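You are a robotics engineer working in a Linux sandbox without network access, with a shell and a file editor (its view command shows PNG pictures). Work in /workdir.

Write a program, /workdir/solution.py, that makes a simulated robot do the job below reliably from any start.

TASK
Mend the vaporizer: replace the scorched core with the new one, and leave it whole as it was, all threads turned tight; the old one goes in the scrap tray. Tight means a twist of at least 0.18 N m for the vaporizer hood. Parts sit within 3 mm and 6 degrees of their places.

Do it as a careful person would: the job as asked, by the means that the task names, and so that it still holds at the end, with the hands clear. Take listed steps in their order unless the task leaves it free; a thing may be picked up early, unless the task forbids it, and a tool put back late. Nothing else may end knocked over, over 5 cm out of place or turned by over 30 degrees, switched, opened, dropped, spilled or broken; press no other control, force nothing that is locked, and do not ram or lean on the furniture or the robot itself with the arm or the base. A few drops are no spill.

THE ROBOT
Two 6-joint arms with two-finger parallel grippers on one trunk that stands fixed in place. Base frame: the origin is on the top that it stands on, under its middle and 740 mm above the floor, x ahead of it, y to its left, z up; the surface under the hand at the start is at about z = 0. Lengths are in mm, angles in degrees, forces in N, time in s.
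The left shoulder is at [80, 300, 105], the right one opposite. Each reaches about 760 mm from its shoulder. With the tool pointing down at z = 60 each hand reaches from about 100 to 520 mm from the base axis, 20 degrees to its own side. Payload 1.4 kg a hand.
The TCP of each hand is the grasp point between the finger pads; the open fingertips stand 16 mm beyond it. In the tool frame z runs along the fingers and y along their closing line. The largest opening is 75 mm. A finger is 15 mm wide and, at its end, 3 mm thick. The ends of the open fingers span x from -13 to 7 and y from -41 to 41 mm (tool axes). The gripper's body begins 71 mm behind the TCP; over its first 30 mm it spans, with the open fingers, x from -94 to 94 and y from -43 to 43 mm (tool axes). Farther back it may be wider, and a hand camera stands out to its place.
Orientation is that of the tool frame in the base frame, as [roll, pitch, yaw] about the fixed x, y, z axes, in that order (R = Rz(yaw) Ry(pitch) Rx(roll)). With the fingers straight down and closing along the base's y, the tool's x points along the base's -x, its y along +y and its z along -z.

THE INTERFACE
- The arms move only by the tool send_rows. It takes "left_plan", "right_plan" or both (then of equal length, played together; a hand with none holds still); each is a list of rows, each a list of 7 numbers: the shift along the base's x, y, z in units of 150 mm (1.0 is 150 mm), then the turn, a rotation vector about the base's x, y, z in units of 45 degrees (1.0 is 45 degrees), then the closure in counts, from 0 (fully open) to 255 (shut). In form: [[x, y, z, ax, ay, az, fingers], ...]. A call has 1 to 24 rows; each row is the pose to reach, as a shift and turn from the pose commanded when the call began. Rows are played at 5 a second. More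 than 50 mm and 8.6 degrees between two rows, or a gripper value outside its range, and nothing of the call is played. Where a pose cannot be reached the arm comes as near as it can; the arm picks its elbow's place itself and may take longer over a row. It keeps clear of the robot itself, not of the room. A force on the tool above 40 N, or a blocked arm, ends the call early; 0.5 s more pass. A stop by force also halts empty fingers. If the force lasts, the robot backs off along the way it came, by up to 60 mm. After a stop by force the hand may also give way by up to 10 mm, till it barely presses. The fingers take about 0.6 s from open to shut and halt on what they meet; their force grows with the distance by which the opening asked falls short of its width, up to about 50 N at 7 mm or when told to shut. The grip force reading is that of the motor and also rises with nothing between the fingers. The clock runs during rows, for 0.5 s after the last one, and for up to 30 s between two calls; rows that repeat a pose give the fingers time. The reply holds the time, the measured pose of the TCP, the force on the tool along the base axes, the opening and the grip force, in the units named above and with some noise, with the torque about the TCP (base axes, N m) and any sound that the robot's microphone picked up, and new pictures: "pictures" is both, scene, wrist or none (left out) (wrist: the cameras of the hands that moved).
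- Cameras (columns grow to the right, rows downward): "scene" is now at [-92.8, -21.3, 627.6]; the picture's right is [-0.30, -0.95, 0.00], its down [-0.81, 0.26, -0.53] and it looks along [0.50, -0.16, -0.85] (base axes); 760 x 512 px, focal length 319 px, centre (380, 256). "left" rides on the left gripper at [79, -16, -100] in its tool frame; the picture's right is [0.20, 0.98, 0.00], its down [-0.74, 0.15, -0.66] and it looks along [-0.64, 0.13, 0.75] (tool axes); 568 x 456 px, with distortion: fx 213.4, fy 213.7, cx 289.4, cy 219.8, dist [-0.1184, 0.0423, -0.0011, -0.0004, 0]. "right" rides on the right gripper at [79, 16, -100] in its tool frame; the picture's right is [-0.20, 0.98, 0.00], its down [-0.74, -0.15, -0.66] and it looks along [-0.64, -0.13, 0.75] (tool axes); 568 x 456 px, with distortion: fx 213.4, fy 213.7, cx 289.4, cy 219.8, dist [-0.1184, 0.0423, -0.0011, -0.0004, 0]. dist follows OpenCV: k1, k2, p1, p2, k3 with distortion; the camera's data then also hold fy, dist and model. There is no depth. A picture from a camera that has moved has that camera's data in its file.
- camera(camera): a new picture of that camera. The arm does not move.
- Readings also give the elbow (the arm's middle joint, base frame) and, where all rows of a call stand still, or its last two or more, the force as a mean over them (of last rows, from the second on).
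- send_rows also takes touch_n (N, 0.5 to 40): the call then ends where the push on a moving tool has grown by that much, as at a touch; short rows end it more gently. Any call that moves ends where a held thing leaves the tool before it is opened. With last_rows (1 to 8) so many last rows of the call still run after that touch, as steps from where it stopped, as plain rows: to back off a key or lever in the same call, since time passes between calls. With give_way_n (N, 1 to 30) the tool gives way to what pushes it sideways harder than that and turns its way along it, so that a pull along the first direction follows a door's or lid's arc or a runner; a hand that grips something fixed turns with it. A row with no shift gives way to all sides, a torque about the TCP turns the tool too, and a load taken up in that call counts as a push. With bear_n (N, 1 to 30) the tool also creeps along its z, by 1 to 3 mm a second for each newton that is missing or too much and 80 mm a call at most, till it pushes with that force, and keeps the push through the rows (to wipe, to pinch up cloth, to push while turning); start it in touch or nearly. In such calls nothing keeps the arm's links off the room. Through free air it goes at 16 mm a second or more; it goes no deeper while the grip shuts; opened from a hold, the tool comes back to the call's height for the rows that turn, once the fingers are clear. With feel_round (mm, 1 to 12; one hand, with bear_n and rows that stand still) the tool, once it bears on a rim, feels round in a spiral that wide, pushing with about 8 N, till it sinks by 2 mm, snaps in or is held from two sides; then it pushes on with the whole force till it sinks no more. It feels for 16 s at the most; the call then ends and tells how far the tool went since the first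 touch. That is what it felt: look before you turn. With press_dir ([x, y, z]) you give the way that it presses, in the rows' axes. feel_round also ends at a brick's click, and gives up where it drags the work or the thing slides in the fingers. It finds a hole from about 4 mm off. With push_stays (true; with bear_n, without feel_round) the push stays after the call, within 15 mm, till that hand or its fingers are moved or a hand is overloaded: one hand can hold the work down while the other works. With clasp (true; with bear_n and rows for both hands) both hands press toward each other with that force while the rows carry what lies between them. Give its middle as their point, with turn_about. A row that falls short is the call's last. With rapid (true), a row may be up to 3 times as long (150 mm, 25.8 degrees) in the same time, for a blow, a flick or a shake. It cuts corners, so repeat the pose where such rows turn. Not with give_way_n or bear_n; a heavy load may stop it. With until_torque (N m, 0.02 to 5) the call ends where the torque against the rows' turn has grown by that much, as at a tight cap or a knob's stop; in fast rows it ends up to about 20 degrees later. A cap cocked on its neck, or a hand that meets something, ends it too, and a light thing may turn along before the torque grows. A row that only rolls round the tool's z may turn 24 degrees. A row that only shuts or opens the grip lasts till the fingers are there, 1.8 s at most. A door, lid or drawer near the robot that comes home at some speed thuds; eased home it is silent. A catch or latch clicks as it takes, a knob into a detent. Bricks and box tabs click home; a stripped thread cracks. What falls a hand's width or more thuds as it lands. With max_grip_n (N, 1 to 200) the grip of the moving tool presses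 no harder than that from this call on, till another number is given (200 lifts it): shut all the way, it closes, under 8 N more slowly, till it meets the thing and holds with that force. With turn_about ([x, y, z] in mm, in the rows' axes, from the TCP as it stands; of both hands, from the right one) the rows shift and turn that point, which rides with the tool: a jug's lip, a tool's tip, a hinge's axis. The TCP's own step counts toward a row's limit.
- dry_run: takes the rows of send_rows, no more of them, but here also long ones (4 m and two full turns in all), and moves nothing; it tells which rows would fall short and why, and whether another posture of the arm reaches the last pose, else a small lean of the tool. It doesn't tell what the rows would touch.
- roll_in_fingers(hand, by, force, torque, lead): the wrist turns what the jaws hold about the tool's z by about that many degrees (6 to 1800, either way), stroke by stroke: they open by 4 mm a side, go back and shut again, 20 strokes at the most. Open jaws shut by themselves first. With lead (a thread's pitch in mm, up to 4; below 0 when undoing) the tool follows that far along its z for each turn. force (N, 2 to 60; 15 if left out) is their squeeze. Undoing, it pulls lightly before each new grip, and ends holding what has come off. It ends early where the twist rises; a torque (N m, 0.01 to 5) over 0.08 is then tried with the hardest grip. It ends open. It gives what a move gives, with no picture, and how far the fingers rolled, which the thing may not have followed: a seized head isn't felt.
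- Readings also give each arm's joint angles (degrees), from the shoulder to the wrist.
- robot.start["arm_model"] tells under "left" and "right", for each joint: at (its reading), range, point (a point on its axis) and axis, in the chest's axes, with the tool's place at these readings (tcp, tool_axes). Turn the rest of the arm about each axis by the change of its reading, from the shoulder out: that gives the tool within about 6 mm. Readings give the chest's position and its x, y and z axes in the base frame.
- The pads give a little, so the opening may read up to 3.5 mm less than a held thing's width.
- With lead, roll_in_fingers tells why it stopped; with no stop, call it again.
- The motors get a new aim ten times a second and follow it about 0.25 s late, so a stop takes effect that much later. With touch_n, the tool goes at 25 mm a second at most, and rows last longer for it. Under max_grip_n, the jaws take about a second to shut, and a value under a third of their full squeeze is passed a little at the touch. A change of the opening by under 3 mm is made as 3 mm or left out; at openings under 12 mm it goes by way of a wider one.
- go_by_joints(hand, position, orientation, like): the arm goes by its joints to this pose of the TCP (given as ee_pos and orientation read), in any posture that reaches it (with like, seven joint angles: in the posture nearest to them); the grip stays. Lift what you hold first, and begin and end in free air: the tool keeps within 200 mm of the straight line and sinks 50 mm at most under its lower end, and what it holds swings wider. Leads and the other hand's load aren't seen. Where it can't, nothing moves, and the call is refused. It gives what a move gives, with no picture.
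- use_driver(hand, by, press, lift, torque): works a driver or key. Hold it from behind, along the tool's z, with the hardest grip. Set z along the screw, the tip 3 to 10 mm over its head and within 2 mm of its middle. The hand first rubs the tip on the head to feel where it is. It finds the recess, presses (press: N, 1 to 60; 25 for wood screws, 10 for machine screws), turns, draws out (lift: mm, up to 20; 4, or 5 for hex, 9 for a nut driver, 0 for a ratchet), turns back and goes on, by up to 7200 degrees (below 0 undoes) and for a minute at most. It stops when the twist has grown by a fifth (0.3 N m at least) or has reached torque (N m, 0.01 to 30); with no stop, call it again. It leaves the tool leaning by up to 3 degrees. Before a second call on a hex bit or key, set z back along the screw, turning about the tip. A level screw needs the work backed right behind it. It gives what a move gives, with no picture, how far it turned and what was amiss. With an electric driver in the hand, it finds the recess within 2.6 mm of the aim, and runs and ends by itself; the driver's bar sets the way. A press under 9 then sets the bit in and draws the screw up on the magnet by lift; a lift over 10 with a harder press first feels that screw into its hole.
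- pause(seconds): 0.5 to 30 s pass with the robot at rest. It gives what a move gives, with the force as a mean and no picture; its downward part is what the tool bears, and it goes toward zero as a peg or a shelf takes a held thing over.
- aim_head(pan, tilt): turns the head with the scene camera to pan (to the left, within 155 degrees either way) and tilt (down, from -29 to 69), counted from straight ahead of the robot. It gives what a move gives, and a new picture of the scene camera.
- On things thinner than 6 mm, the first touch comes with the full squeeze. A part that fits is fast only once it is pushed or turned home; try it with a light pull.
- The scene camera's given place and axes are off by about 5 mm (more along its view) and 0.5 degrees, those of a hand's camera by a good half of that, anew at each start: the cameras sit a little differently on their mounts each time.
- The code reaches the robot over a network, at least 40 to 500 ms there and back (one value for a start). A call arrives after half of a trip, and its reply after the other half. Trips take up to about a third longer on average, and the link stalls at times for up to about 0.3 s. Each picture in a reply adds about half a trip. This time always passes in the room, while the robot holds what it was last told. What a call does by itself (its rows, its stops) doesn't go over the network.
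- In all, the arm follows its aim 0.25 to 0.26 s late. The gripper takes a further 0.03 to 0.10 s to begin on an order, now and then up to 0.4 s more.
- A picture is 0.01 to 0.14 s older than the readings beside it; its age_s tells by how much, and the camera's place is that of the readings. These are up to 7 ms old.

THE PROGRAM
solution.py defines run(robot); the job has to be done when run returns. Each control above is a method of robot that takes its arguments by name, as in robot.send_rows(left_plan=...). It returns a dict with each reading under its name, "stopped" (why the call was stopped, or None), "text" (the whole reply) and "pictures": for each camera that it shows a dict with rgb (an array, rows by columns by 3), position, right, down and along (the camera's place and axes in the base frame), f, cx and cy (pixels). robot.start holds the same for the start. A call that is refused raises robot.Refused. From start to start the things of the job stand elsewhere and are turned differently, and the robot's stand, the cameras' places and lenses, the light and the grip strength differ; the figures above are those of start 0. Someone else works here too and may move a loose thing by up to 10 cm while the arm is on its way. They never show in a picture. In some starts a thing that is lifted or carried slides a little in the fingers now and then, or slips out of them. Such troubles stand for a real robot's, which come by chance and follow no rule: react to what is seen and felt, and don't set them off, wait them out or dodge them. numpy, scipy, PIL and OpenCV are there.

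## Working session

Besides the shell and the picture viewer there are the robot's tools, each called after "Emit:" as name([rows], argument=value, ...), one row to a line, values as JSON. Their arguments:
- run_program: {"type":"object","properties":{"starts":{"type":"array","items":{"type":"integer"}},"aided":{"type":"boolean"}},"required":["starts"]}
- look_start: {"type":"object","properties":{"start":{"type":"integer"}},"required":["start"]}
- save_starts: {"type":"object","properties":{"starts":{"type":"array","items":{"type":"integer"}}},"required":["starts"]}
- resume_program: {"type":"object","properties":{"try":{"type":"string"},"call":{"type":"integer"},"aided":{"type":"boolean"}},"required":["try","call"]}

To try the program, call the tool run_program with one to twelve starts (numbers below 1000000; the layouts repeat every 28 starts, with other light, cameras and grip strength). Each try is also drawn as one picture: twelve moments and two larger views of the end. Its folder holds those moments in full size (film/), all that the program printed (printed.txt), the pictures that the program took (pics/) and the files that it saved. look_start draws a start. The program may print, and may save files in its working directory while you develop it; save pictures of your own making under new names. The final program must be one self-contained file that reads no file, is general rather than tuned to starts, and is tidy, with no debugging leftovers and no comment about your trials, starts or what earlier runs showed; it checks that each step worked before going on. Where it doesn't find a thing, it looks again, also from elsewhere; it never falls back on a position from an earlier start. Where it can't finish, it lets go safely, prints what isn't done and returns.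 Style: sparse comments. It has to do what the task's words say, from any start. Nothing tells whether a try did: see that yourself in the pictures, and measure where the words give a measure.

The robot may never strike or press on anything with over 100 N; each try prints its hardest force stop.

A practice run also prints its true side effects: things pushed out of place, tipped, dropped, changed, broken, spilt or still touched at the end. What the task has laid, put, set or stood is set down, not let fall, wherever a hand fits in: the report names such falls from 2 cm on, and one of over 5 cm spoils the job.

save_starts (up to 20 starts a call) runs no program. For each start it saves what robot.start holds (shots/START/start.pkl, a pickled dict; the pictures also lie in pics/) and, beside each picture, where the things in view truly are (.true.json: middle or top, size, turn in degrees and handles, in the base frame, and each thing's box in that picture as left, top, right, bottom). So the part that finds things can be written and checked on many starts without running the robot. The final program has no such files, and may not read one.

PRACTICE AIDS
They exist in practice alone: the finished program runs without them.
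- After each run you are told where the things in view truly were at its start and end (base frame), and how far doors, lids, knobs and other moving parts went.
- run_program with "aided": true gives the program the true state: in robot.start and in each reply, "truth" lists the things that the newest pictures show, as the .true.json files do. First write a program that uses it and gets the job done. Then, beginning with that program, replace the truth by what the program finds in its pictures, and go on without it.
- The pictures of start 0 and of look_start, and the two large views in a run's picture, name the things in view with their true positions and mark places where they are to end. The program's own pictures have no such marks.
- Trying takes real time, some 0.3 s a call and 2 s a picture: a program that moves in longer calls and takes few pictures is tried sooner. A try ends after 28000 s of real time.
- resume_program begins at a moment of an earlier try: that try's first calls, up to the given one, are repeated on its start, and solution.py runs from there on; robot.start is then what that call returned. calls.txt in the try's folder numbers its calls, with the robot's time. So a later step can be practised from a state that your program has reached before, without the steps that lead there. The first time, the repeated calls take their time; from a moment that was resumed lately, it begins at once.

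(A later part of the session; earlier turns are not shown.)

```bash
cd /workdir/dev; cat kin.py vis.py shapes.py
```

```text
import numpy as np
from numpy.linalg import inv, norm
from scipy.spatial.transform import Rotation as Rot

Q_REF = np.array([0., 0, 90, 90, 90, 0])
Q_LO = np.array([-148., -88, 2, -88, 2, -118])
Q_HI = np.array([173., 118, 175, 88, 178, 118])
UP = np.array([0., 0, 1])


def rot(v):
    """Matrix of a rotation vector in degrees."""
    v = np.radians(np.asarray(v, float))
    a = np.sqrt(v @ v)
    if a < 1e-12:
        return np.eye(3)
    x, y, z = v / a
    k = np.array([[0, -z, y], [z, 0, -x], [-y, x, 0]])
    return np.eye(3) + np.sin(a) * k + (1 - np.cos(a)) * k @ k


def rotvec(m):
    return Rot.from_matrix(m[:3, :3]).as_rotvec(degrees=True)


def pose(p=(0, 0, 0), r=None):
    t = np.eye(4)
    t[:3, 3] = p
    if r is not None:
        t[:3, :3] = r
    return t


def apply(t, pts):
    return np.asarray(pts, float) @ t[:3, :3].T + t[:3, 3]


def gap(a, b):
    """Shift and turn that lead from pose a to pose b."""
    return np.r_[b[:3, 3] - a[:3, 3], rotvec(b[:3, :3] @ a[:3, :3].T)]


def moved(t, d):
    d = np.r_[d, np.zeros(6 - len(d))]
    return pose(t[:3, 3] + d[:3], rot(d[3:]) @ t[:3, :3])


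def between(a, b, step, turn):
    d = gap(a, b)
    n = int(max(norm(d[:3]) / step, norm(d[3:]) / turn)) + 1
    return [moved(a, d * i / n) for i in range(1, n + 1)]


def raised(t, by):
    return moved(t, by * UP)


def azimuth(v):
    return np.degrees(np.arctan2(v[1], v[0]))


def wrap(angle):
    return (angle + 180) % 360 - 180


def tilt_of(t):
    return np.degrees(np.arccos(np.clip(t[2, 2], -1, 1)))


def heading_of(t):
    return wrap(azimuth(t[:3, 1]) - 90)


def turned(heading, tilt=0):
    return rot([0, 0, heading]) @ rot([0, tilt, 0])


def hand_pose(p, heading, lean):
    """The tool with its fingertips round p, leaning from straight down toward the heading."""
    return pose(p, turned(heading, 180 - lean)) @ pose([1, 0, -9])


class Chain:
    def __init__(self, side):
        s = 1 if side == 'left' else -1
        y = 300. * s
        self.points = np.array([[60, y, 64.1], [80, y, 105], [80, y, 369], [325, y, 429], [364.5, y, 355], [325, y, 319.7]])
        self.axes = np.array([[0, 0, -s], [0, 1, 0], [0, 1, 0], [0, 1, 0], [s, 0, 0], [0, 0, s]], float)
        self.tool = pose([281, y, 188.74], np.diag([-1., 1, -1]))
        self.foot = self.points[0, :2]

    def frames(self, q):
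        t, out = np.eye(4), []
        for p, a, d in zip(self.points, self.axes, q - Q_REF):
            r = rot(a * d)
            t = t @ pose(p - r @ p, r)
            out.append(t)
        return out

    def fk(self, q):
        return self.frames(q)[-1] @ self.tool

    def jacobian(self, q):
        fr = self.frames(q)
        t = fr[-1] @ self.tool
        a = np.array([f[:3, :3] @ x for f, x in zip(fr, self.axes)])
        p = np.array([apply(f, x) for f, x in zip(fr, self.points)])
        return t, np.vstack([np.radians(np.cross(a, t[:3, 3] - p)).T, a.T])

    def bearing(self, p):
        return azimuth(p[:2] - self.foot)

    def ik(self, t, q=None):
        if q is None:
            q = np.array([self.bearing(t[:3, 3]) * self.axes[0, 2], 15, 90, 55, 90, 0.])
        for _ in range(40):
            now, j = self.jacobian(q)
            e = gap(now, t)
            if np.abs(e).max() < 0.005:
                return q
            d = np.linalg.solve(j.T @ j + 1e-4 * np.eye(6), j.T @ e)
            q = q + d * min(1, 20 / np.abs(d).max())
        return None
import cv2
from scipy.spatial import ConvexHull
from kin import *  #DEV

# Typical colours of the surfaces, and how much their brightness and hue vary (log units).
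COLOURS = {
    'table': (112, 138, 115, .35, .09), 'wood': (85, 52, 25, .5, .09), 'plate': (150, 150, 146, .6, .09),
    'teal': (10, 85, 78, .6, .09), 'black': (36, 38, 38, .5, .09), 'ceramic': (195, 192, 180, .35, .09),
    'steel': (110, 112, 110, .7, .09), 'red': (190, 75, 20, .4, .09), 'gold': (125, 95, 15, .6, .09),
    'scorch': (72, 50, 20, .6, .09), 'tray': (150, 35, 28, .4, .09), 'hand': (42, 43, 44, .4, .09),
    'blind': (42, 43, 44, .6, .09), 'room': (140, 150, 140, .3, .3),
}
STUFF = {name: i for i, name in enumerate(COLOURS)}


def tone(rgb):
    """Log brightness and two log colour ratios."""
    x = np.log(np.asarray(rgb, np.float32) + 20)
    return np.stack([x.mean(-1), x[..., 0] - x[..., 1], x[..., 2] - x[..., 1]], -1)


TONES = tone([c[:3] for c in COLOURS.values()])
VARIES = np.array([(c[3], c[4], c[4]) for c in COLOURS.values()])


def unit(v):
    return v / (norm(v, axis=-1, keepdims=True) + 1e-12)


def box_distance(beyond):
    return norm(beyond.clip(0), axis=1) + beyond.max(1).clip(None, 0)


class Lathe:
    """A solid of revolution: (radius, height, surface up to the next point) round its section."""

    def __init__(self, *profile):
        self.rz = np.array([p[:2] for p in profile], float)
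        self.stuff = np.array([STUFF[p[2]] for p in profile[:-1]])
        self.radius, self.height = self.rz.max(0)

    def distance(self, p):
        return box_distance(np.c_[norm(p[:, :2], axis=1) - self.radius, np.maximum(-p[:, 2], p[:, 2] - self.height)])

    def hit(self, o, d):
        (r0, z0), (r1, z1) = self.rz[:-1].T[:, :, None], self.rz[1:].T[:, :, None]
        dd, od, oo = (d[:, :2] ** 2).sum(1), d[:, :2] @ o[:2], o[:2] @ o[:2]
        with np.errstate(all='ignore'):
            t = (z0 - o[2]) / d[:, 2]
            r = np.sqrt(oo + 2 * od * t + dd * t * t)
            best = np.where((z0 == z1) & ((r - r0) * (r - r1) <= 0) & (t > 0), t, np.inf)
            k = (r1 - r0) / (z1 - z0)
            u, v = r0 + k * (o[2] - z0), k * d[:, 2]
            a, b = dd - v * v, od - u * v
            root = np.sqrt(b * b - a * (oo - u * u))
            for t in ((-b - root) / a, (-b + root) / a):
                z = o[2] + t * d[:, 2]
                best = np.where(((z - z0) * (z - z1) < 0) & (t > 0) & (t < best), t, best)
        face = best.argmin(0)
        return best.min(0), face, self.stuff[face]

    def outline(self, eye, step):
        pts, tans = [], []
        for r, z in np.unique(self.rz[self.rz[:, 0] > 1], axis=0):
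            a = np.linspace(0, 2 * np.pi, max(8, int(2 * np.pi * r / step)), endpoint=False)
            pts.append(np.c_[r * np.cos(a), r * np.sin(a), z + 0 * a])
            tans.append(np.c_[-np.sin(a), np.cos(a), 0 * a])
        far, toward = np.hypot(*eye[:2]) + 1e-6, np.arctan2(eye[1], eye[0])
        for (r0, z0), (r1, z1) in zip(self.rz, self.rz[1:]):
            c = 2 if z0 == z1 else (r0 + (r1 - r0) / (z1 - z0) * (eye[2] - z0)) / far
            if abs(c) < 1:
                n = int(np.hypot(r1 - r0, z1 - z0) / step) + 1
                for a in toward + np.arccos(c) * np.array([1, -1]):
                    p, q = (np.array([r * np.cos(a), r * np.sin(a), z]) for r, z in ((r0, z0), (r1, z1)))
                    pts.append(p + np.outer((np.arange(n) + .5) / n, q - p))
                    tans.append(np.tile(unit(q - p), (n, 1)))
        return np.vstack(pts), np.vstack(tans)


class Convex:
    def __init__(self, corners, stuff):
        self.hull, self.stuff = ConvexHull(corners), STUFF[stuff]
        self.planes = self.hull.equations

    def hit(self, o, d):
        slope = self.planes[:, :3] @ d.T
        with np.errstate(all='ignore'):
            t = -(self.planes[:, :3] @ o + self.planes[:, 3])[:, None] / slope
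        enter, leave = np.where(slope < 0, t, -np.inf).max(0), np.where(slope >= 0, t, np.inf).min(0)
        return np.where((enter < leave) & (enter > 0), enter, np.inf), np.zeros(len(d), int), np.full(len(d), self.stuff)

    def edges(self, eye):
        front = self.planes[:, :3] @ eye + self.planes[:, 3] > 0
        return [self.hull.points[np.delete(self.hull.simplices[i], k)]
                for i, k in zip(*np.nonzero(front[:, None] & ~front[self.hull.neighbors]))]

    def outline(self, eye, step):
        pts, tans = [np.zeros((0, 3))], [np.zeros((0, 3))]
        for p, q in self.edges(eye):
            n = int(norm(q - p) / step / 1.5) + 1
            pts.append(p + np.outer((np.arange(n) + .5) / n, q - p))
            tans.append(np.tile(unit(q - p), (n, 1)))
        return np.vstack(pts), np.vstack(tans)


class Slab(Convex):
    """A box about the z axis whose edges are rounded."""

    def __init__(self, half_x, half_y, low, high, bevel, stuff):
        self.middle, self.bevel, self.stuff = np.array([0, 0, (low + high) / 2]), bevel, STUFF[stuff]
        self.half = np.array([half_x, half_y, (high - low) / 2]) - bevel
        n = np.mgrid[-2:3, -2:3, -2:3].reshape(3, -1).T
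        n = unit(n[(np.abs(n).max(1) == 2) & (np.abs(n).min(1) != 1)].astype(float))
        self.planes = np.c_[n, -(np.abs(n) @ self.half + bevel + n @ self.middle)]

    def distance(self, p):
        return box_distance(np.abs(p - self.middle) - self.half) - self.bevel

    def edges(self, eye):
        out = []
        for k in range(3):
            across = [i for i in range(3) if i != k]
            for sign in np.array([[1, 1], [1, -1], [-1, 1], [-1, -1]]):
                corner = self.middle[across] + sign * self.half[across]
                v = eye[across] - corner
                for way in (1, -1):
                    a = np.arctan2(v[1], v[0]) + way * np.arccos(min(1, self.bevel / np.hypot(*v)))
                    n = np.array([np.cos(a), np.sin(a)])
                    if (n * sign >= 0).all():
                        ends = np.zeros((2, 3))
                        ends[:, across] = corner + self.bevel * n
                        ends[:, k] = self.middle[k] + self.half[k] * np.array([-1, 1])
                        out.append(ends)
        return out


class Picture:
    def __init__(self, data):
        self.rgb = np.asarray(data['rgb'], np.float32)
        self.f = np.array([data['f'], data.get('fy', data['f'])])
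        self.c = np.array([data['cx'], data['cy']]) - .5
        self.dist = np.asarray(data.get('dist', np.zeros(5)), float)
        axes = Rot.from_matrix(np.c_[data['right'], data['down'], data['along']]).as_matrix()
        self.pose = pose(data['position'], axes)
        self.size = np.array(self.rgb.shape[1::-1])
        self.ground, self.hand = 'table', []

    def bend(self, xy):
        k1, k2, p1, p2, k3 = self.dist
        x, y = xy[..., 0], xy[..., 1]
        r = x * x + y * y
        skew = np.stack([2 * p1 * x * y + p2 * (r + 2 * x * x), p1 * (r + 2 * y * y) + 2 * p2 * x * y], -1)
        return (1 + r * (k1 + r * (k2 + r * k3)))[..., None], skew

    def project(self, pts):
        p = apply(inv(self.pose), pts)
        xy = np.clip(p[..., :2] / np.maximum(p[..., 2:], 1e-3), -20, 20)
        gain, skew = self.bend(xy)
        return (xy * gain + skew) * self.f + self.c

    def rays(self, uv):
        xy = seen = (np.asarray(uv, float) - self.c) / self.f
        for _ in range(10):
            gain, skew = self.bend(xy)
            xy = (seen - skew) / gain
        return unit(np.concatenate([xy, np.ones_like(xy[..., :1])], -1)) @ self.pose[:3, :3].T

    def on_level(self, uv, z):
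        d, eye = self.rays(uv), self.pose[:3, 3]
        return eye + d * (z - eye[2]) / np.minimum(d[..., 2:], -1e-3)

    def inside(self, uv, margin=3):
        return ((uv > margin) & (uv < self.size - 1 - margin)).all(-1)

    def sample(self, uv, image=None):
        uv = np.asarray(uv, np.float32)
        return cv2.remap(self.rgb if image is None else image, uv[..., 0], uv[..., 1], cv2.INTER_CUBIC,
                         borderMode=cv2.BORDER_REPLICATE)

    def cast(self, uv, bodies):
        """Distance, body, face and surface that each pixel should show."""
        d, eye = self.rays(uv), self.pose[:3, 3]
        depth, which = np.full(len(d), 1e5), np.full(len(d), -1)
        face, stuff = np.zeros(len(d), int), np.full(len(d), STUFF[self.ground])
        for i, (shape, t) in enumerate(bodies):
            far, f, s = shape.hit(apply(inv(t), eye), d @ inv(t)[:3, :3].T)
            near = far < depth
            depth[near], which[near], face[near], stuff[near] = far[near], i, f[near], s[near]
        return depth, which, face, stuff

    def contour(self, bodies, others, spacing=2.5):
        """Visible edge points of the bodies: place, pixel, normal and the surfaces on both sides."""
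        eye, pts, tans = self.pose[:3, 3], [], []
        for shape, t in bodies:
            p, d = shape.outline(apply(inv(t), eye), spacing * norm(t[:3, 3] - eye) / self.f[0])
            pts.append(apply(t, p))
            tans.append(d @ t[:3, :3].T)
        pts, tans = np.vstack(pts), np.vstack(tans)
        uv = self.project(pts)
        keep = self.inside(uv)
        pts, tans, uv = pts[keep], tans[keep], uv[keep]
        normal = unit(self.project(pts + .05 * tans) - uv)[:, ::-1] * [1, -1]
        depth, which, face, stuff = (x.reshape(2, -1) for x in
                                     self.cast(np.vstack([uv - 1.2 * normal, uv + 1.2 * normal]), bodies + others))
        keep = (which[0] != which[1]) | (face[0] != face[1])
        keep &= (stuff != STUFF['blind']).all(0) & ((which < len(bodies)) | (stuff != STUFF['hand'])).all(0)
        keep &= (stuff != STUFF['hand']).any(0)
        keep[keep] = self.cast(uv[keep], bodies + others)[0] > norm(pts[keep] - eye, axis=1) - 2.5
        return pts[keep], uv[keep], normal[keep], stuff.T[keep]

    def edge_profiles(self, uv, normal, stuff, reach):
        """Along each normal, in half pixels: edge strength, and how well the colours beside it suit."""
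        s = np.arange(-2 * reach - 4, 2 * reach + 5) / 2
        line = uv[:, None] + s[:, None] * normal[:, None]
        side = (normal[:, ::-1] * [1, -1])[:, None]
        rgb = (self.sample(line - side) + self.sample(line) + self.sample(line + side)).clip(0, 765) / 3
        step = norm(rgb[:, 6:-2] + rgb[:, 5:-3] - rgb[:, 3:-5] - rgb[:, 2:-6], axis=2) / 3
        t = tone(rgb)
        seen = t[:, 8:] - t[:, :-8]
        want = (TONES[stuff[:, 1]] - TONES[stuff[:, 0]])[:, None]
        scale = np.hypot(VARIES[stuff[:, 0]], VARIES[stuff[:, 1]])[:, None]
        seen, want = seen / scale, want / scale
        power = (want ** 2).sum(2)
        share = ((seen * want).sum(2) / (power + 1e-6)).clip(.6, 1.5)
        miss = ((seen - share[..., None] * want) ** 2).sum(2) / (1 + .03 * power)
        return step, np.exp(-miss / 2), 3 + .03 * rgb[:, 4:-4].mean(2)

    def fit(self, bodies, others, pivot, spread, search=True):
        """Moves the bodies as one until their edges lie on those of the picture.

        spread: how far they may be off, as shifts and turns about the pivot (six numbers, or a 6 x k matrix).
        Gives the motion, the share of the edges that were found and the information about the six numbers.
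        """
        basis = np.asarray(spread, float)
        basis = np.diag(basis)[:, basis > 0] if basis.ndim == 1 else basis
        x, rng = np.zeros(basis.shape[1]), np.random.default_rng(0)
        motion, found, info = np.eye(4), 0., np.zeros((6, 6))
        for wide in ((1., .25, 0, 0) if search else (0, 0)):
            pts, uv, normal, stuff = self.contour([(s, motion @ t) for s, t in bodies], others, 3.5 if wide else 2.5)
            if len(pts) < 12:
                return motion, 0., np.zeros((6, 6))
            shift = np.stack([((self.project(pts + .01 * e) - uv) * normal).sum(1) / .01 for e in np.eye(3)], 1)
            full = np.c_[shift, np.radians(np.cross(pts - apply(motion, pivot), shift))]
            jac = full @ basis
            reach = int(min(60, 4 + 3 * wide * norm(jac, axis=1).max()))
            step, suits, floor = self.edge_profiles(uv, normal, stuff, reach)
            peak = np.zeros_like(step, bool)
            peak[:, 1:-1] = (step[:, 1:-1] >= step[:, :-2]) & (step[:, 1:-1] > step[:, 2:])
            merit = peak * suits * step ** 2 / (step ** 2 + floor ** 2)
            merit *= np.sqrt(step / (cv2.dilate(step, np.ones((1, 13))) + 1e-6))
            dx = best_shift(merit, jac, x, wide, rng) if wide else np.zeros_like(x)
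            row, col = np.nonzero(merit > .03)
            a, b, c = step[row, col - 1], step[row, col], step[row, col + 1]
            at, worth = (col + .5 * (a - c) / (a - 2 * b + c)) / 2 - reach, merit[row, col]
            for width in (1.3, 1., .8, .7, .6, .6):
                off = at - jac[row] @ dx
                w = worth * np.exp(-.5 * (off / width) ** 2)
                total = np.bincount(row, w, len(pts))
                w = w / (total[row] + .15) * EDGE_WEIGHT
                h = (jac[row].T * w) @ jac[row]
                dx = dx + np.linalg.solve(h + np.eye(len(x)), jac[row].T @ (w * off) - x - dx)
            x = x + dx
            motion = moved(pose(pivot), basis @ x) @ pose(-np.asarray(pivot))
            plain = np.where(stuff[:, 0] != stuff[:, 1], 1, .2)
            found, info = (total > .2) @ plain / plain.sum(), (full[row].T * w) @ full[row]
        self.last = pts[row], normal[row], uv[row] + normal[row] * at[:, None], w, stuff[row]  #DEV
        return motion, found, info


EDGE_WEIGHT = .5


def best_shift(merit, jac, x, wide, rng):
    """Random search, from coarse to fine, for the motion that puts most edge points on an edge."""
    rows, middle = np.arange(len(jac))[:, None], merit.shape[1] // 2
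    pixels = np.sqrt((jac ** 2).sum(1).mean())
    seeds, radius = np.zeros((1, len(x))), 1.3 * wide
    while True:
        width = max(.8, .22 * radius * pixels)
        half = int(4 * width) + 1
        padded = np.pad(merit, ((0, 0), (half, half)))
        soft = np.max([padded[:, i:i + merit.shape[1]] * np.exp(-.5 * ((i - half) / 2 / width) ** 2)
                       for i in range(2 * half + 1)], 0)
        soft[:, [0, -1]] = 0
        tries = np.vstack([seeds, seeds[rng.integers(len(seeds), size=250 * len(x))]
                           + radius * rng.standard_normal((250 * len(x), len(x)))])
        cols = np.rint(2 * jac @ tries.T + middle).astype(int).clip(0, merit.shape[1] - 1)
        score = soft[rows, cols].mean(0) - .004 * ((x + tries) ** 2).sum(1)
        seeds = tries[np.argsort(-score)[:20]]
        if radius * pixels < 1.2:
            return seeds[0]
        radius *= .55
from vis import *  #DEV


def box(xs, ys, zs, stuff):
    return Convex([[x, y, z] for x in xs for y in ys for z in zs], stuff)


class HandShape:
    """The gripper as its own camera sees it, in the tool frame."""

    def __init__(self, side):
        self.near = near = 1 if side == 'right' else -1
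        blade = np.array([[6.3, 0, 14.3], [6.3, 2.7, 14.3], [-7, 0, 13.4], [-7, 2, 13.4], [-71.4, 3.4, -60],
                          [7, 0, -60], [7, 16.7, -60], [-50, 6, -60]])
        self.parts = [(Lathe((28.5, -200, 'hand'), (28.5, -85)), -44, 0),
                      (box((-85, -20), (-70, 70), (-55, -90), 'blind'), 0, 0),
                      (box((-30, 7), (-25 * near, 38 * near), (-62, -85), 'blind'), 0, -near),
                      (box((-60, 7), (0, 30 * near), (-67, -75), 'blind'), 0, near)]
        for s, y, z in ((near, 25.3, -55.1), (-near, 23.1, -49.4)):
            back = np.array([[6.3, 1, 3.9], [-8, 1, 3.9], [6.4, y, z], [6.4, y, -65.8], [6.4, 3, -65.8],
                             [-45, y, -68], [-45, 3, -68]])
            self.parts += [(Convex(v * [1, s, 1], 'hand'), 0, s) for v in (blade, back)]

    def bodies(self, tool, width):
        return [(shape, tool @ pose([x, s * width / 2, 0])) for shape, x, s in self.parts]

    def balls(self, width):
        """Spheres (x, y, z, radius) that roughly fill the hand."""
        finger = np.array([[3, 1.5, 12, 4], [-5, 1.5, 12, 4], [2, 3, 0, 5], [-14, 2, 0, 5], [0, 5, -15, 7], [-26, 3, -15, 6],
                           [-3, 9, -32, 10], [-38, 4, -32, 8], [-6, 12, -54, 14], [-32, 8, -54, 14], [-60, 4, -54, 9],
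                           [-20, 10, -75, 16], [-55, 8, -75, 15]], float)
        finger[:, 1] += width / 2
        body = [[x, y, -80, 20] for x in (-14, -44, -72) for y in (-25, 0, 25)]
        body += [[-44, 0, -115, 32], [-44, 0, -160, 40], [10, 5 * self.near, -125, 14], [45, 10 * self.near, -120, 14],
                 [85, 17 * self.near, -107, 29]]
        return np.vstack([finger, finger * [1, -1, 1, 1], body])


def lathe(stuff, *profile):
    return Lathe(*[(*p, stuff)[:3] for p in profile])


def core(stuff):
    return lathe(stuff, (0, 0), (10.7, 0), (12, 1.8), (12, 12), (18.5, 12), (18.5, 23), (12, 23), (12, 39.2), (10.7, 41), (0, 41))


BASE = [Slab(70, 65, 1.8, 56.3, 9, 'wood'), Slab(62.1, 57.3, 56.3, 58.2, .2, 'plate'),
        lathe('steel', (21.2, 58.2), (21.2, 73.4), (19.7, 76.1), (14.3, 76.1), (12.8, 74.4), (12.8, 60), (0, 60))]
TRAY = [Slab(65, 50, 0, 22, 3, 'tray')]
RING = lathe('red', (13.2, 0), (18.6, 0), (18.6, 10), (13.2, 10), (13.2, 0))
CHAMBER = lathe('steel', (0, 9), (13, 9), (13, 0), (18.6, 0), (18.6, 26.1, 'black'), (18.6, 31), (18.6, 34), (14, 34), (14, 14), (0, 14))
CAP = lathe('gold', (0, 0), (11, 0), (12.5, 2), (12.5, 6), (18.5, 6), (18.5, 14.6), (17.1, 16.1), (0, 16.1))
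HOOD = lathe('teal', (0, 80), (22, 80), (22, 0), (27, 0), (27, 29.7, 'black'), (27.1, 60.9), (27, 80.4), (21.6, 89), (13, 96), (0, 96))
MOUTH = lathe('black', (0, 0), (6.7, 0), (6.7, 12, 'wood'), (13.3, 12, 'wood'), (13.3, 24.6, 'wood'), (8.1, 24.6), (6.4, 54), (0, 54))
```

```bash
cd /workdir/dev; cat arm.py bench.py
```

```text
from shapes import *  #DEV

ROW_UNITS = np.array([150., 150, 150, 45, 45, 45])
LINK_MASSES = [(1, 80, 240, 1.3), (2, 200, 420, 1.), (3, 350, 390, .45), (4, 335, 350, .4), (5, 320, 280, .7)]
LINK_BALLS = [(0, 60, 50, 50), *[(1, 80, z, 45) for z in (105, 170, 235, 300, 369)],
              *[(2, x, 429, 42) for x in (140, 200, 260, 325)], (3, 360, 365, 45)]
# How far each joint trails its command, and where it rests, in degrees.
DRAG = np.array([.2, .33, .45, .3, .27, .28])
DROOP = np.array([0, -.03, .1, .02, 0, 0])


class Trouble(Exception):
    """The job cannot go on."""


class Mishap(Trouble):
    """A step went wrong and may be tried again."""


class Arm:
    """One arm, with a running estimate of how its true pose differs from its readings."""

    def __init__(self, robot, side):
        self.robot, self.side, self.chain, self.shape = robot, side, Chain(side), HandShape(side)
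        self.q, self.play, self.closure = None, 0., 0.
        self.state, self.cov = np.zeros(36), np.eye(36)
        self.take(robot.start)
        self.cmd = self.read.copy()
        self.mount = inv(self.read) @ Picture(robot.start['pictures'][side]).pose

    def take(self, reply):
        self.reply = reply
        get = lambda name: np.array(reply[f'{self.side}_{name}'], float)
        self.read = pose(get('ee_pos'), Rot.from_euler('xyz', get('orientation'), degrees=True).as_matrix())
        self.width, self.twist = float(get('width')), get('torque')[2]
        joints = get('joint angles')[[0, 1, 3, 4, 5, 6]]
        q = self.chain.ik(self.read, joints)
        self.follow(joints if q is None else q)
        self.pose = moved(self.read, self.error(self.q))

    def follow(self, q):
        if self.q is not None:
            self.play = np.clip(self.play - (q[0] - self.q[0]) / .17, -1, 1)
            keep = np.ones(len(self.state))
            keep[3:12] = np.exp(-.03 - np.abs(q - self.q).max() / 25)
            self.state, self.cov = self.state * keep, self.cov * np.outer(keep, keep) + np.diag(1 - keep ** 2)
        self.q = q

    def error_terms(self, q):
        """The usual error of the reading, and its growth with each unknown: passing errors,
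        joint zeros, sag under the arm's weight, play in the first joint and the lengths of the links."""
        frames, (t, j) = self.chain.frames(q), self.chain.jacobian(q)
        load = np.zeros(6)
        for link, x, z, mass in LINK_MASSES:
            centre = apply(frames[link], [x, self.chain.foot[1], z])
            for i, f in enumerate(frames[:link + 1]):
                lever, axis = centre - apply(f, self.chain.points[i]), f[:3, :3] @ self.chain.axes[i]
                load[i] += .00981 * mass * (axis[1] * lever[0] - axis[0] * lever[1])
        shift = np.eye(6)[:, :3]
        terms = np.c_[0 * shift, j * .06, shift * .25, j * [.7, .7, .7, 1.5, 1.5, 1.5],
                      (j * load)[:, 1:5] * [.2, .2, .6, .6], j[:, 4] * np.tanh(load[4] / .05) * .3,
                      j[:, 0] * self.play * .06, np.kron(np.diag([.5, .3]), t[:3, :3]), shift * 1.5, shift @ frames[2][:3, :3]]
        return j @ (load * [0, .08, .08, .3, 0, 0]) + j[:, 0] * self.play * .16, terms

    def error(self, q):
        usual, terms = self.error_terms(q)
        return usual + terms @ self.state

    def joints_for(self, target, seed=None, margin=.7):
        q = self.chain.ik(target, seed)
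        if q is not None:
            q = self.chain.ik(moved(target, -self.error(q)), q)
        return q if q is not None and (q > Q_LO + margin).all() and (q < Q_HI - margin).all() else None

    def balls(self, q, width, load=()):
        frames, hand = self.chain.frames(q), np.vstack([self.shape.balls(width), *load])
        links = [[*apply(frames[i], [x, self.chain.foot[1], z]), r] for i, x, z, r in LINK_BALLS]
        return np.vstack([np.c_[apply(frames[-1] @ self.chain.tool, hand[:, :3]), hand[:, 3]], links])

    def send(self, commands, picture=False, **options):
        """Plays commanded poses; tells whether they ran to their end."""
        for i in range(0, len(commands), 24):
            part = commands[i:i + 24]
            rows = [[*map(float, gap(self.cmd, t) / ROW_UNITS), float(self.closure)] for t in part]
            extra = {'pictures': 'wrist'} if picture and i + 24 >= len(commands) else {}
            reply = self.robot.send_rows(**{self.side + '_plan': rows}, **extra, **options)
            self.take(reply)
            self.cmd = self.read.copy() if reply['stopped'] or 'out of reach' in reply['text'] else part[-1]
            note(self)  #DEV
            if reply['stopped'] and 'until_torque' not in options:
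                raise Mishap(reply['stopped'])
            if reply['stopped']:
                return False
        return True

    def drive(self, path, rest=1, **options):
        """Goes through joint positions, leading each joint by its friction."""
        commands, last, held = [self.cmd], self.q, self.chain.ik(self.cmd, self.q)
        lead = np.zeros(6) if held is None else (held - last + DROOP).clip(-DRAG, DRAG)
        for q in path:
            lead, last = (lead + 5 * (q - last)).clip(-DRAG, DRAG), q
            commands += between(commands[-1], self.chain.fk(q + lead - DROOP), 48, 8.4)
        return self.send(commands[1:] + commands[-1:] * rest, **options)

    def move(self, *targets, step=15., turn=7., **options):
        """Goes through true poses in straight lines."""
        path = [self.q]
        for a, b in zip((self.pose, *targets), targets):
            for t in between(a, b, step, turn):
                path.append(self.joints_for(t, path[-1]))
                if path[-1] is None:
                    raise Mishap(f'the {self.side} arm cannot reach {t[:3, 3].round()}')
        return self.drive(path[1:], **options)

    def settle(self, target, step=4., within=1.):
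        """Goes to a pose, and makes up for what friction has left of the way."""
        self.move(target, step=step)
        for extra in (0, .7, 1.):
            miss = gap(self.pose, target)[:3]
            if norm(miss * [1, 1, .6]) < within:
                return
            self.move(moved(target, (extra * miss).clip(-2, 2)), step=1.5)

    def set_width(self, width, **options):
        self.closure = 255 * (1 - np.clip(width, 0, 75) / 75)
        self.send([self.cmd] * 3, **options)

    def relax(self):
        self.send(between(self.cmd, self.read, 4, 3))

    def picture(self):
        if self.side not in self.reply['pictures']:
            self.send([self.cmd], picture=True)
        pic = Picture(self.reply['pictures'][self.side])
        pic.pose, pic.hand = self.pose @ self.mount, self.shape.bodies(self.pose, self.width)
        return pic

    def find_mount(self):
        """Finds where the camera sits from how it sees the fingers."""
        pic = self.picture()
        pic.pose, pic.ground = self.mount, 'room'
        motion, found, _ = pic.fit(self.shape.bodies(pose(), self.width), [], self.mount[:3, 3], [3, 3, 3, .35, .35, .35])
        print('   mount', found, (inv(motion) @ self.mount)[:3, 3])  #DEV
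        if found > .6:
            self.mount = inv(motion) @ self.mount
        return found > .6

    def sight(self, site, bodies, others, doubt):
        """Corrects the estimate of the arm from bodies that stand on the table at the site,
        which may have shifted and turned by about doubt. Gives the site's new pose."""
        pic, pivot = self.picture(), site[:3, 3] + [0, 0, 80]
        carry = np.eye(6)
        carry[:3, 3:] = np.radians(np.cross(np.eye(3), pivot - self.pose[:3, 3]).T)
        h = -carry @ self.error_terms(self.q)[1]
        h[[0, 1, 5], [0, 1, 2]] = 1
        cov = self.cov.copy()
        cov[[0, 1, 2], [0, 1, 2]] += np.square([doubt, doubt, .7 * doubt])
        spread = h @ cov @ h.T + np.diag([.15, .15, .15, .1, .1, .1]) ** 2
        motion, found, info = pic.fit(bodies, pic.hand + others, pivot, np.linalg.cholesky(spread))
        seen = np.r_[apply(motion, pivot) - pivot, rotvec(motion)]
        print('   sight', round(found, 2), seen, 'sd', np.sqrt(np.diag(spread)))  #DEV
        if found < .5:
            return None
        gain = cov @ h.T @ inv(spread)
        self.state = self.state + gain @ seen
        self.cov = cov - gain @ (spread - inv(inv(spread) + info)) @ gain.T
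        site = moved(site, [*self.state[:2], 0, 0, 0, self.state[2]])
        self.state[:3] = 0
        self.pose = moved(self.read, self.error(self.q))
        return site
from arm import *  #DEV
from scipy import ndimage
from scipy.spatial.distance import cdist

CELL, CORNER = 8., np.array([-100., -850])
CELLS = np.dstack([*np.meshgrid(np.arange(-100, 800, CELL), np.arange(-850, 850, CELL), indexing='ij')])
HEAD_POST = lathe('hand', (0, 0), (45, 0), (45, 400), (0, 400)), pose([25, 0, 0])


class Thing:
    def __init__(self, name, shapes, radius, height):
        self.name, self.shapes, self.radius, self.height = name, shapes, radius, height
        self.pose, self.carrier, self.doubt = None, None, 0.

    def bodies(self, at=None):
        return [(shape, self.pose if at is None else at) for shape in self.shapes]

    @property
    def centre(self):
        return apply(self.pose, UP * self.height / 2)


class Part(Thing):
    """seat, entry: the height of its foot when in place, and when just clear of what it sits on.
    grip, width, squeeze, lean: how the hand holds it."""

    def __init__(self, name, shape, seat, entry, grip, width, squeeze, lean):
        super().__init__(name, [shape], shape.radius, shape.height)
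        self.seat, self.entry, self.grip, self.width, self.squeeze, self.lean = seat, entry, grip, width, squeeze, lean

    def span(self, at):
        """Its lowest and highest point."""
        r, z = self.shapes[0].rz.T
        along, across = at[2, 3] + z * at[2, 2], r * norm(at[:2, 2])
        return (along - across).min(), (along + across).max()

    def resting(self, spot, heading=0., tilt=0.):
        at = pose(spot, turned(heading, tilt)) @ pose(-UP * self.height / 2)
        return raised(at, spot[2] - self.span(at)[0])

    def balls(self, at):
        ring = [[self.radius * np.cos(a), self.radius * np.sin(a), z]
                for a in np.arange(8) * np.pi / 4 for z in (0, self.height / 2, self.height)]
        return np.c_[apply(at, ring), np.zeros(len(ring))]


def table_mask(pic):
    """The pixels that show the bare green table."""
    t = tone(cv2.GaussianBlur(pic.rgb, (0, 0), 1.2))
    light, green, warm = t[..., 0], -(t[..., 1] + t[..., 2]) / 2, (t[..., 1] - t[..., 2]) / 2
    likely = (light > 4.1) & (green > .07) & (green < .26) & (np.abs(warm) < .2)
    if likely.sum() < 500:
        return likely
    return likely & (np.abs(warm - np.median(warm[likely])) < .08)


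class Bench:
    """What is known about the table and the things on it."""

    def __init__(self):
        self.base, self.tray = Thing('vaporizer', BASE, 90, 76), Thing('scrap tray', TRAY, 78, 22)
        self.old = Part('scorched core', core('scorch'), 64, 76, 34, 24, 25, 12)
        self.new = Part('new core', core('ceramic'), 64, 76, 34, 24, 25, 12)
        self.ring = Part('seal ring', RING, 87, 105, 10, 37, 0, 10)
        self.chamber = Part('herb chamber', CHAMBER, 97, 105, 17, 37, 25, 15)
        self.cap = Part('screen cap', CAP, 125, 131, 17, 37, 20, 15)
        self.hood = Part('vaporizer hood', HOOD, 71, 141, 69, 54, 35, 20)
        self.mouth = Part('mouthpiece', MOUTH, 146, 158, 37, 15, 25, 20)
        self.parts = [self.old, self.new, self.ring, self.chamber, self.cap, self.hood, self.mouth]
        self.things = [self.base, self.tray, *self.parts]
        self.bare = np.zeros(CELLS.shape[:2], bool)
        self.room = np.zeros(self.bare.shape)

    def group(self, thing):
        """The thing and all that it carries."""
        return [thing] + [t for rider in self.parts if rider.carrier is thing for t in self.group(rider)]

    def others(self, *things):
        return [t for t in self.things if t.pose is not None and t not in things]

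    def bodies(self, things):
        return [body for t in things for body in t.bodies()]

    def shift(self, thing, to):
        motion = to @ inv(thing.pose)
        for t in self.group(thing):
            t.pose = motion @ t.pose

    def map_table(self, pic):
        """Notes where the table is seen bare; room is the distance to what is not accounted for."""
        uv = pic.project(np.dstack([CELLS, np.zeros(self.bare.shape)]))
        self.bare |= pic.inside(uv) & (pic.sample(uv, table_mask(pic).astype(np.float32)) > .9)
        known = self.bare.copy()
        for t in self.others():
            if t.pose[2, 3] < 10:
                known |= norm(CELLS - t.centre[:2], axis=2) < t.radius + 10
        known = ndimage.median_filter(known, 3)
        self.room = CELL * (ndimage.distance_transform_edt(known) - ndimage.distance_transform_edt(~known))

    def room_at(self, pts):
        return ndimage.map_coordinates(self.room, ((pts[:, :2] - CORNER) / CELL).T, order=1, mode='nearest')

    def distance(self, pts, skip):
        """How far points are from the things; unknown ground counts as a heap that is better avoided."""
        heap = np.maximum((pts[:, 2] + 2 * self.room_at(pts)) / 2.2, pts[:, 2] - 270)
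        heap[pts[:, 0] < 130] = 200
        solid = [shape.distance(apply(inv(t), pts)) for shape, t in self.bodies(self.others(*skip)) + [HEAD_POST]]
        return np.min(solid, 0), heap

    def refine(self, thing, pic, spread, pivot=None, squash=np.eye(4)):
        """Fits a thing to the picture near where it is thought to be; tells whether it is there."""
        others = pic.hand + self.bodies(self.others(*self.group(thing)))
        bodies = thing.bodies(thing.pose @ squash) + self.bodies(self.group(thing)[1:])
        motion, found, _ = pic.fit(bodies, others, thing.centre if pivot is None else pivot, spread)
        seen(thing, motion @ thing.pose, found, pic, bodies, others, motion)  #DEV
        if found < .45:
            return False
        self.shift(thing, motion @ thing.pose)
        return True

    def place_of(self, part):
        low, at = part.span(part.pose)[0], inv(self.base.pose) @ part.pose
        sunk = at[2, 3] - part.seat
        if norm(at[:2, 3]) < 3.2 and tilt_of(at) < 4 and (-11 if part is self.hood else -2.2) < sunk < 2.2:
            return 'seat'
        if self.tray.pose is not None and (np.abs(apply(inv(self.tray.pose), part.centre)) < [60, 45, 34]).all():
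            return 'tray'
        return 'table' if low < 8 else 'astray'
```

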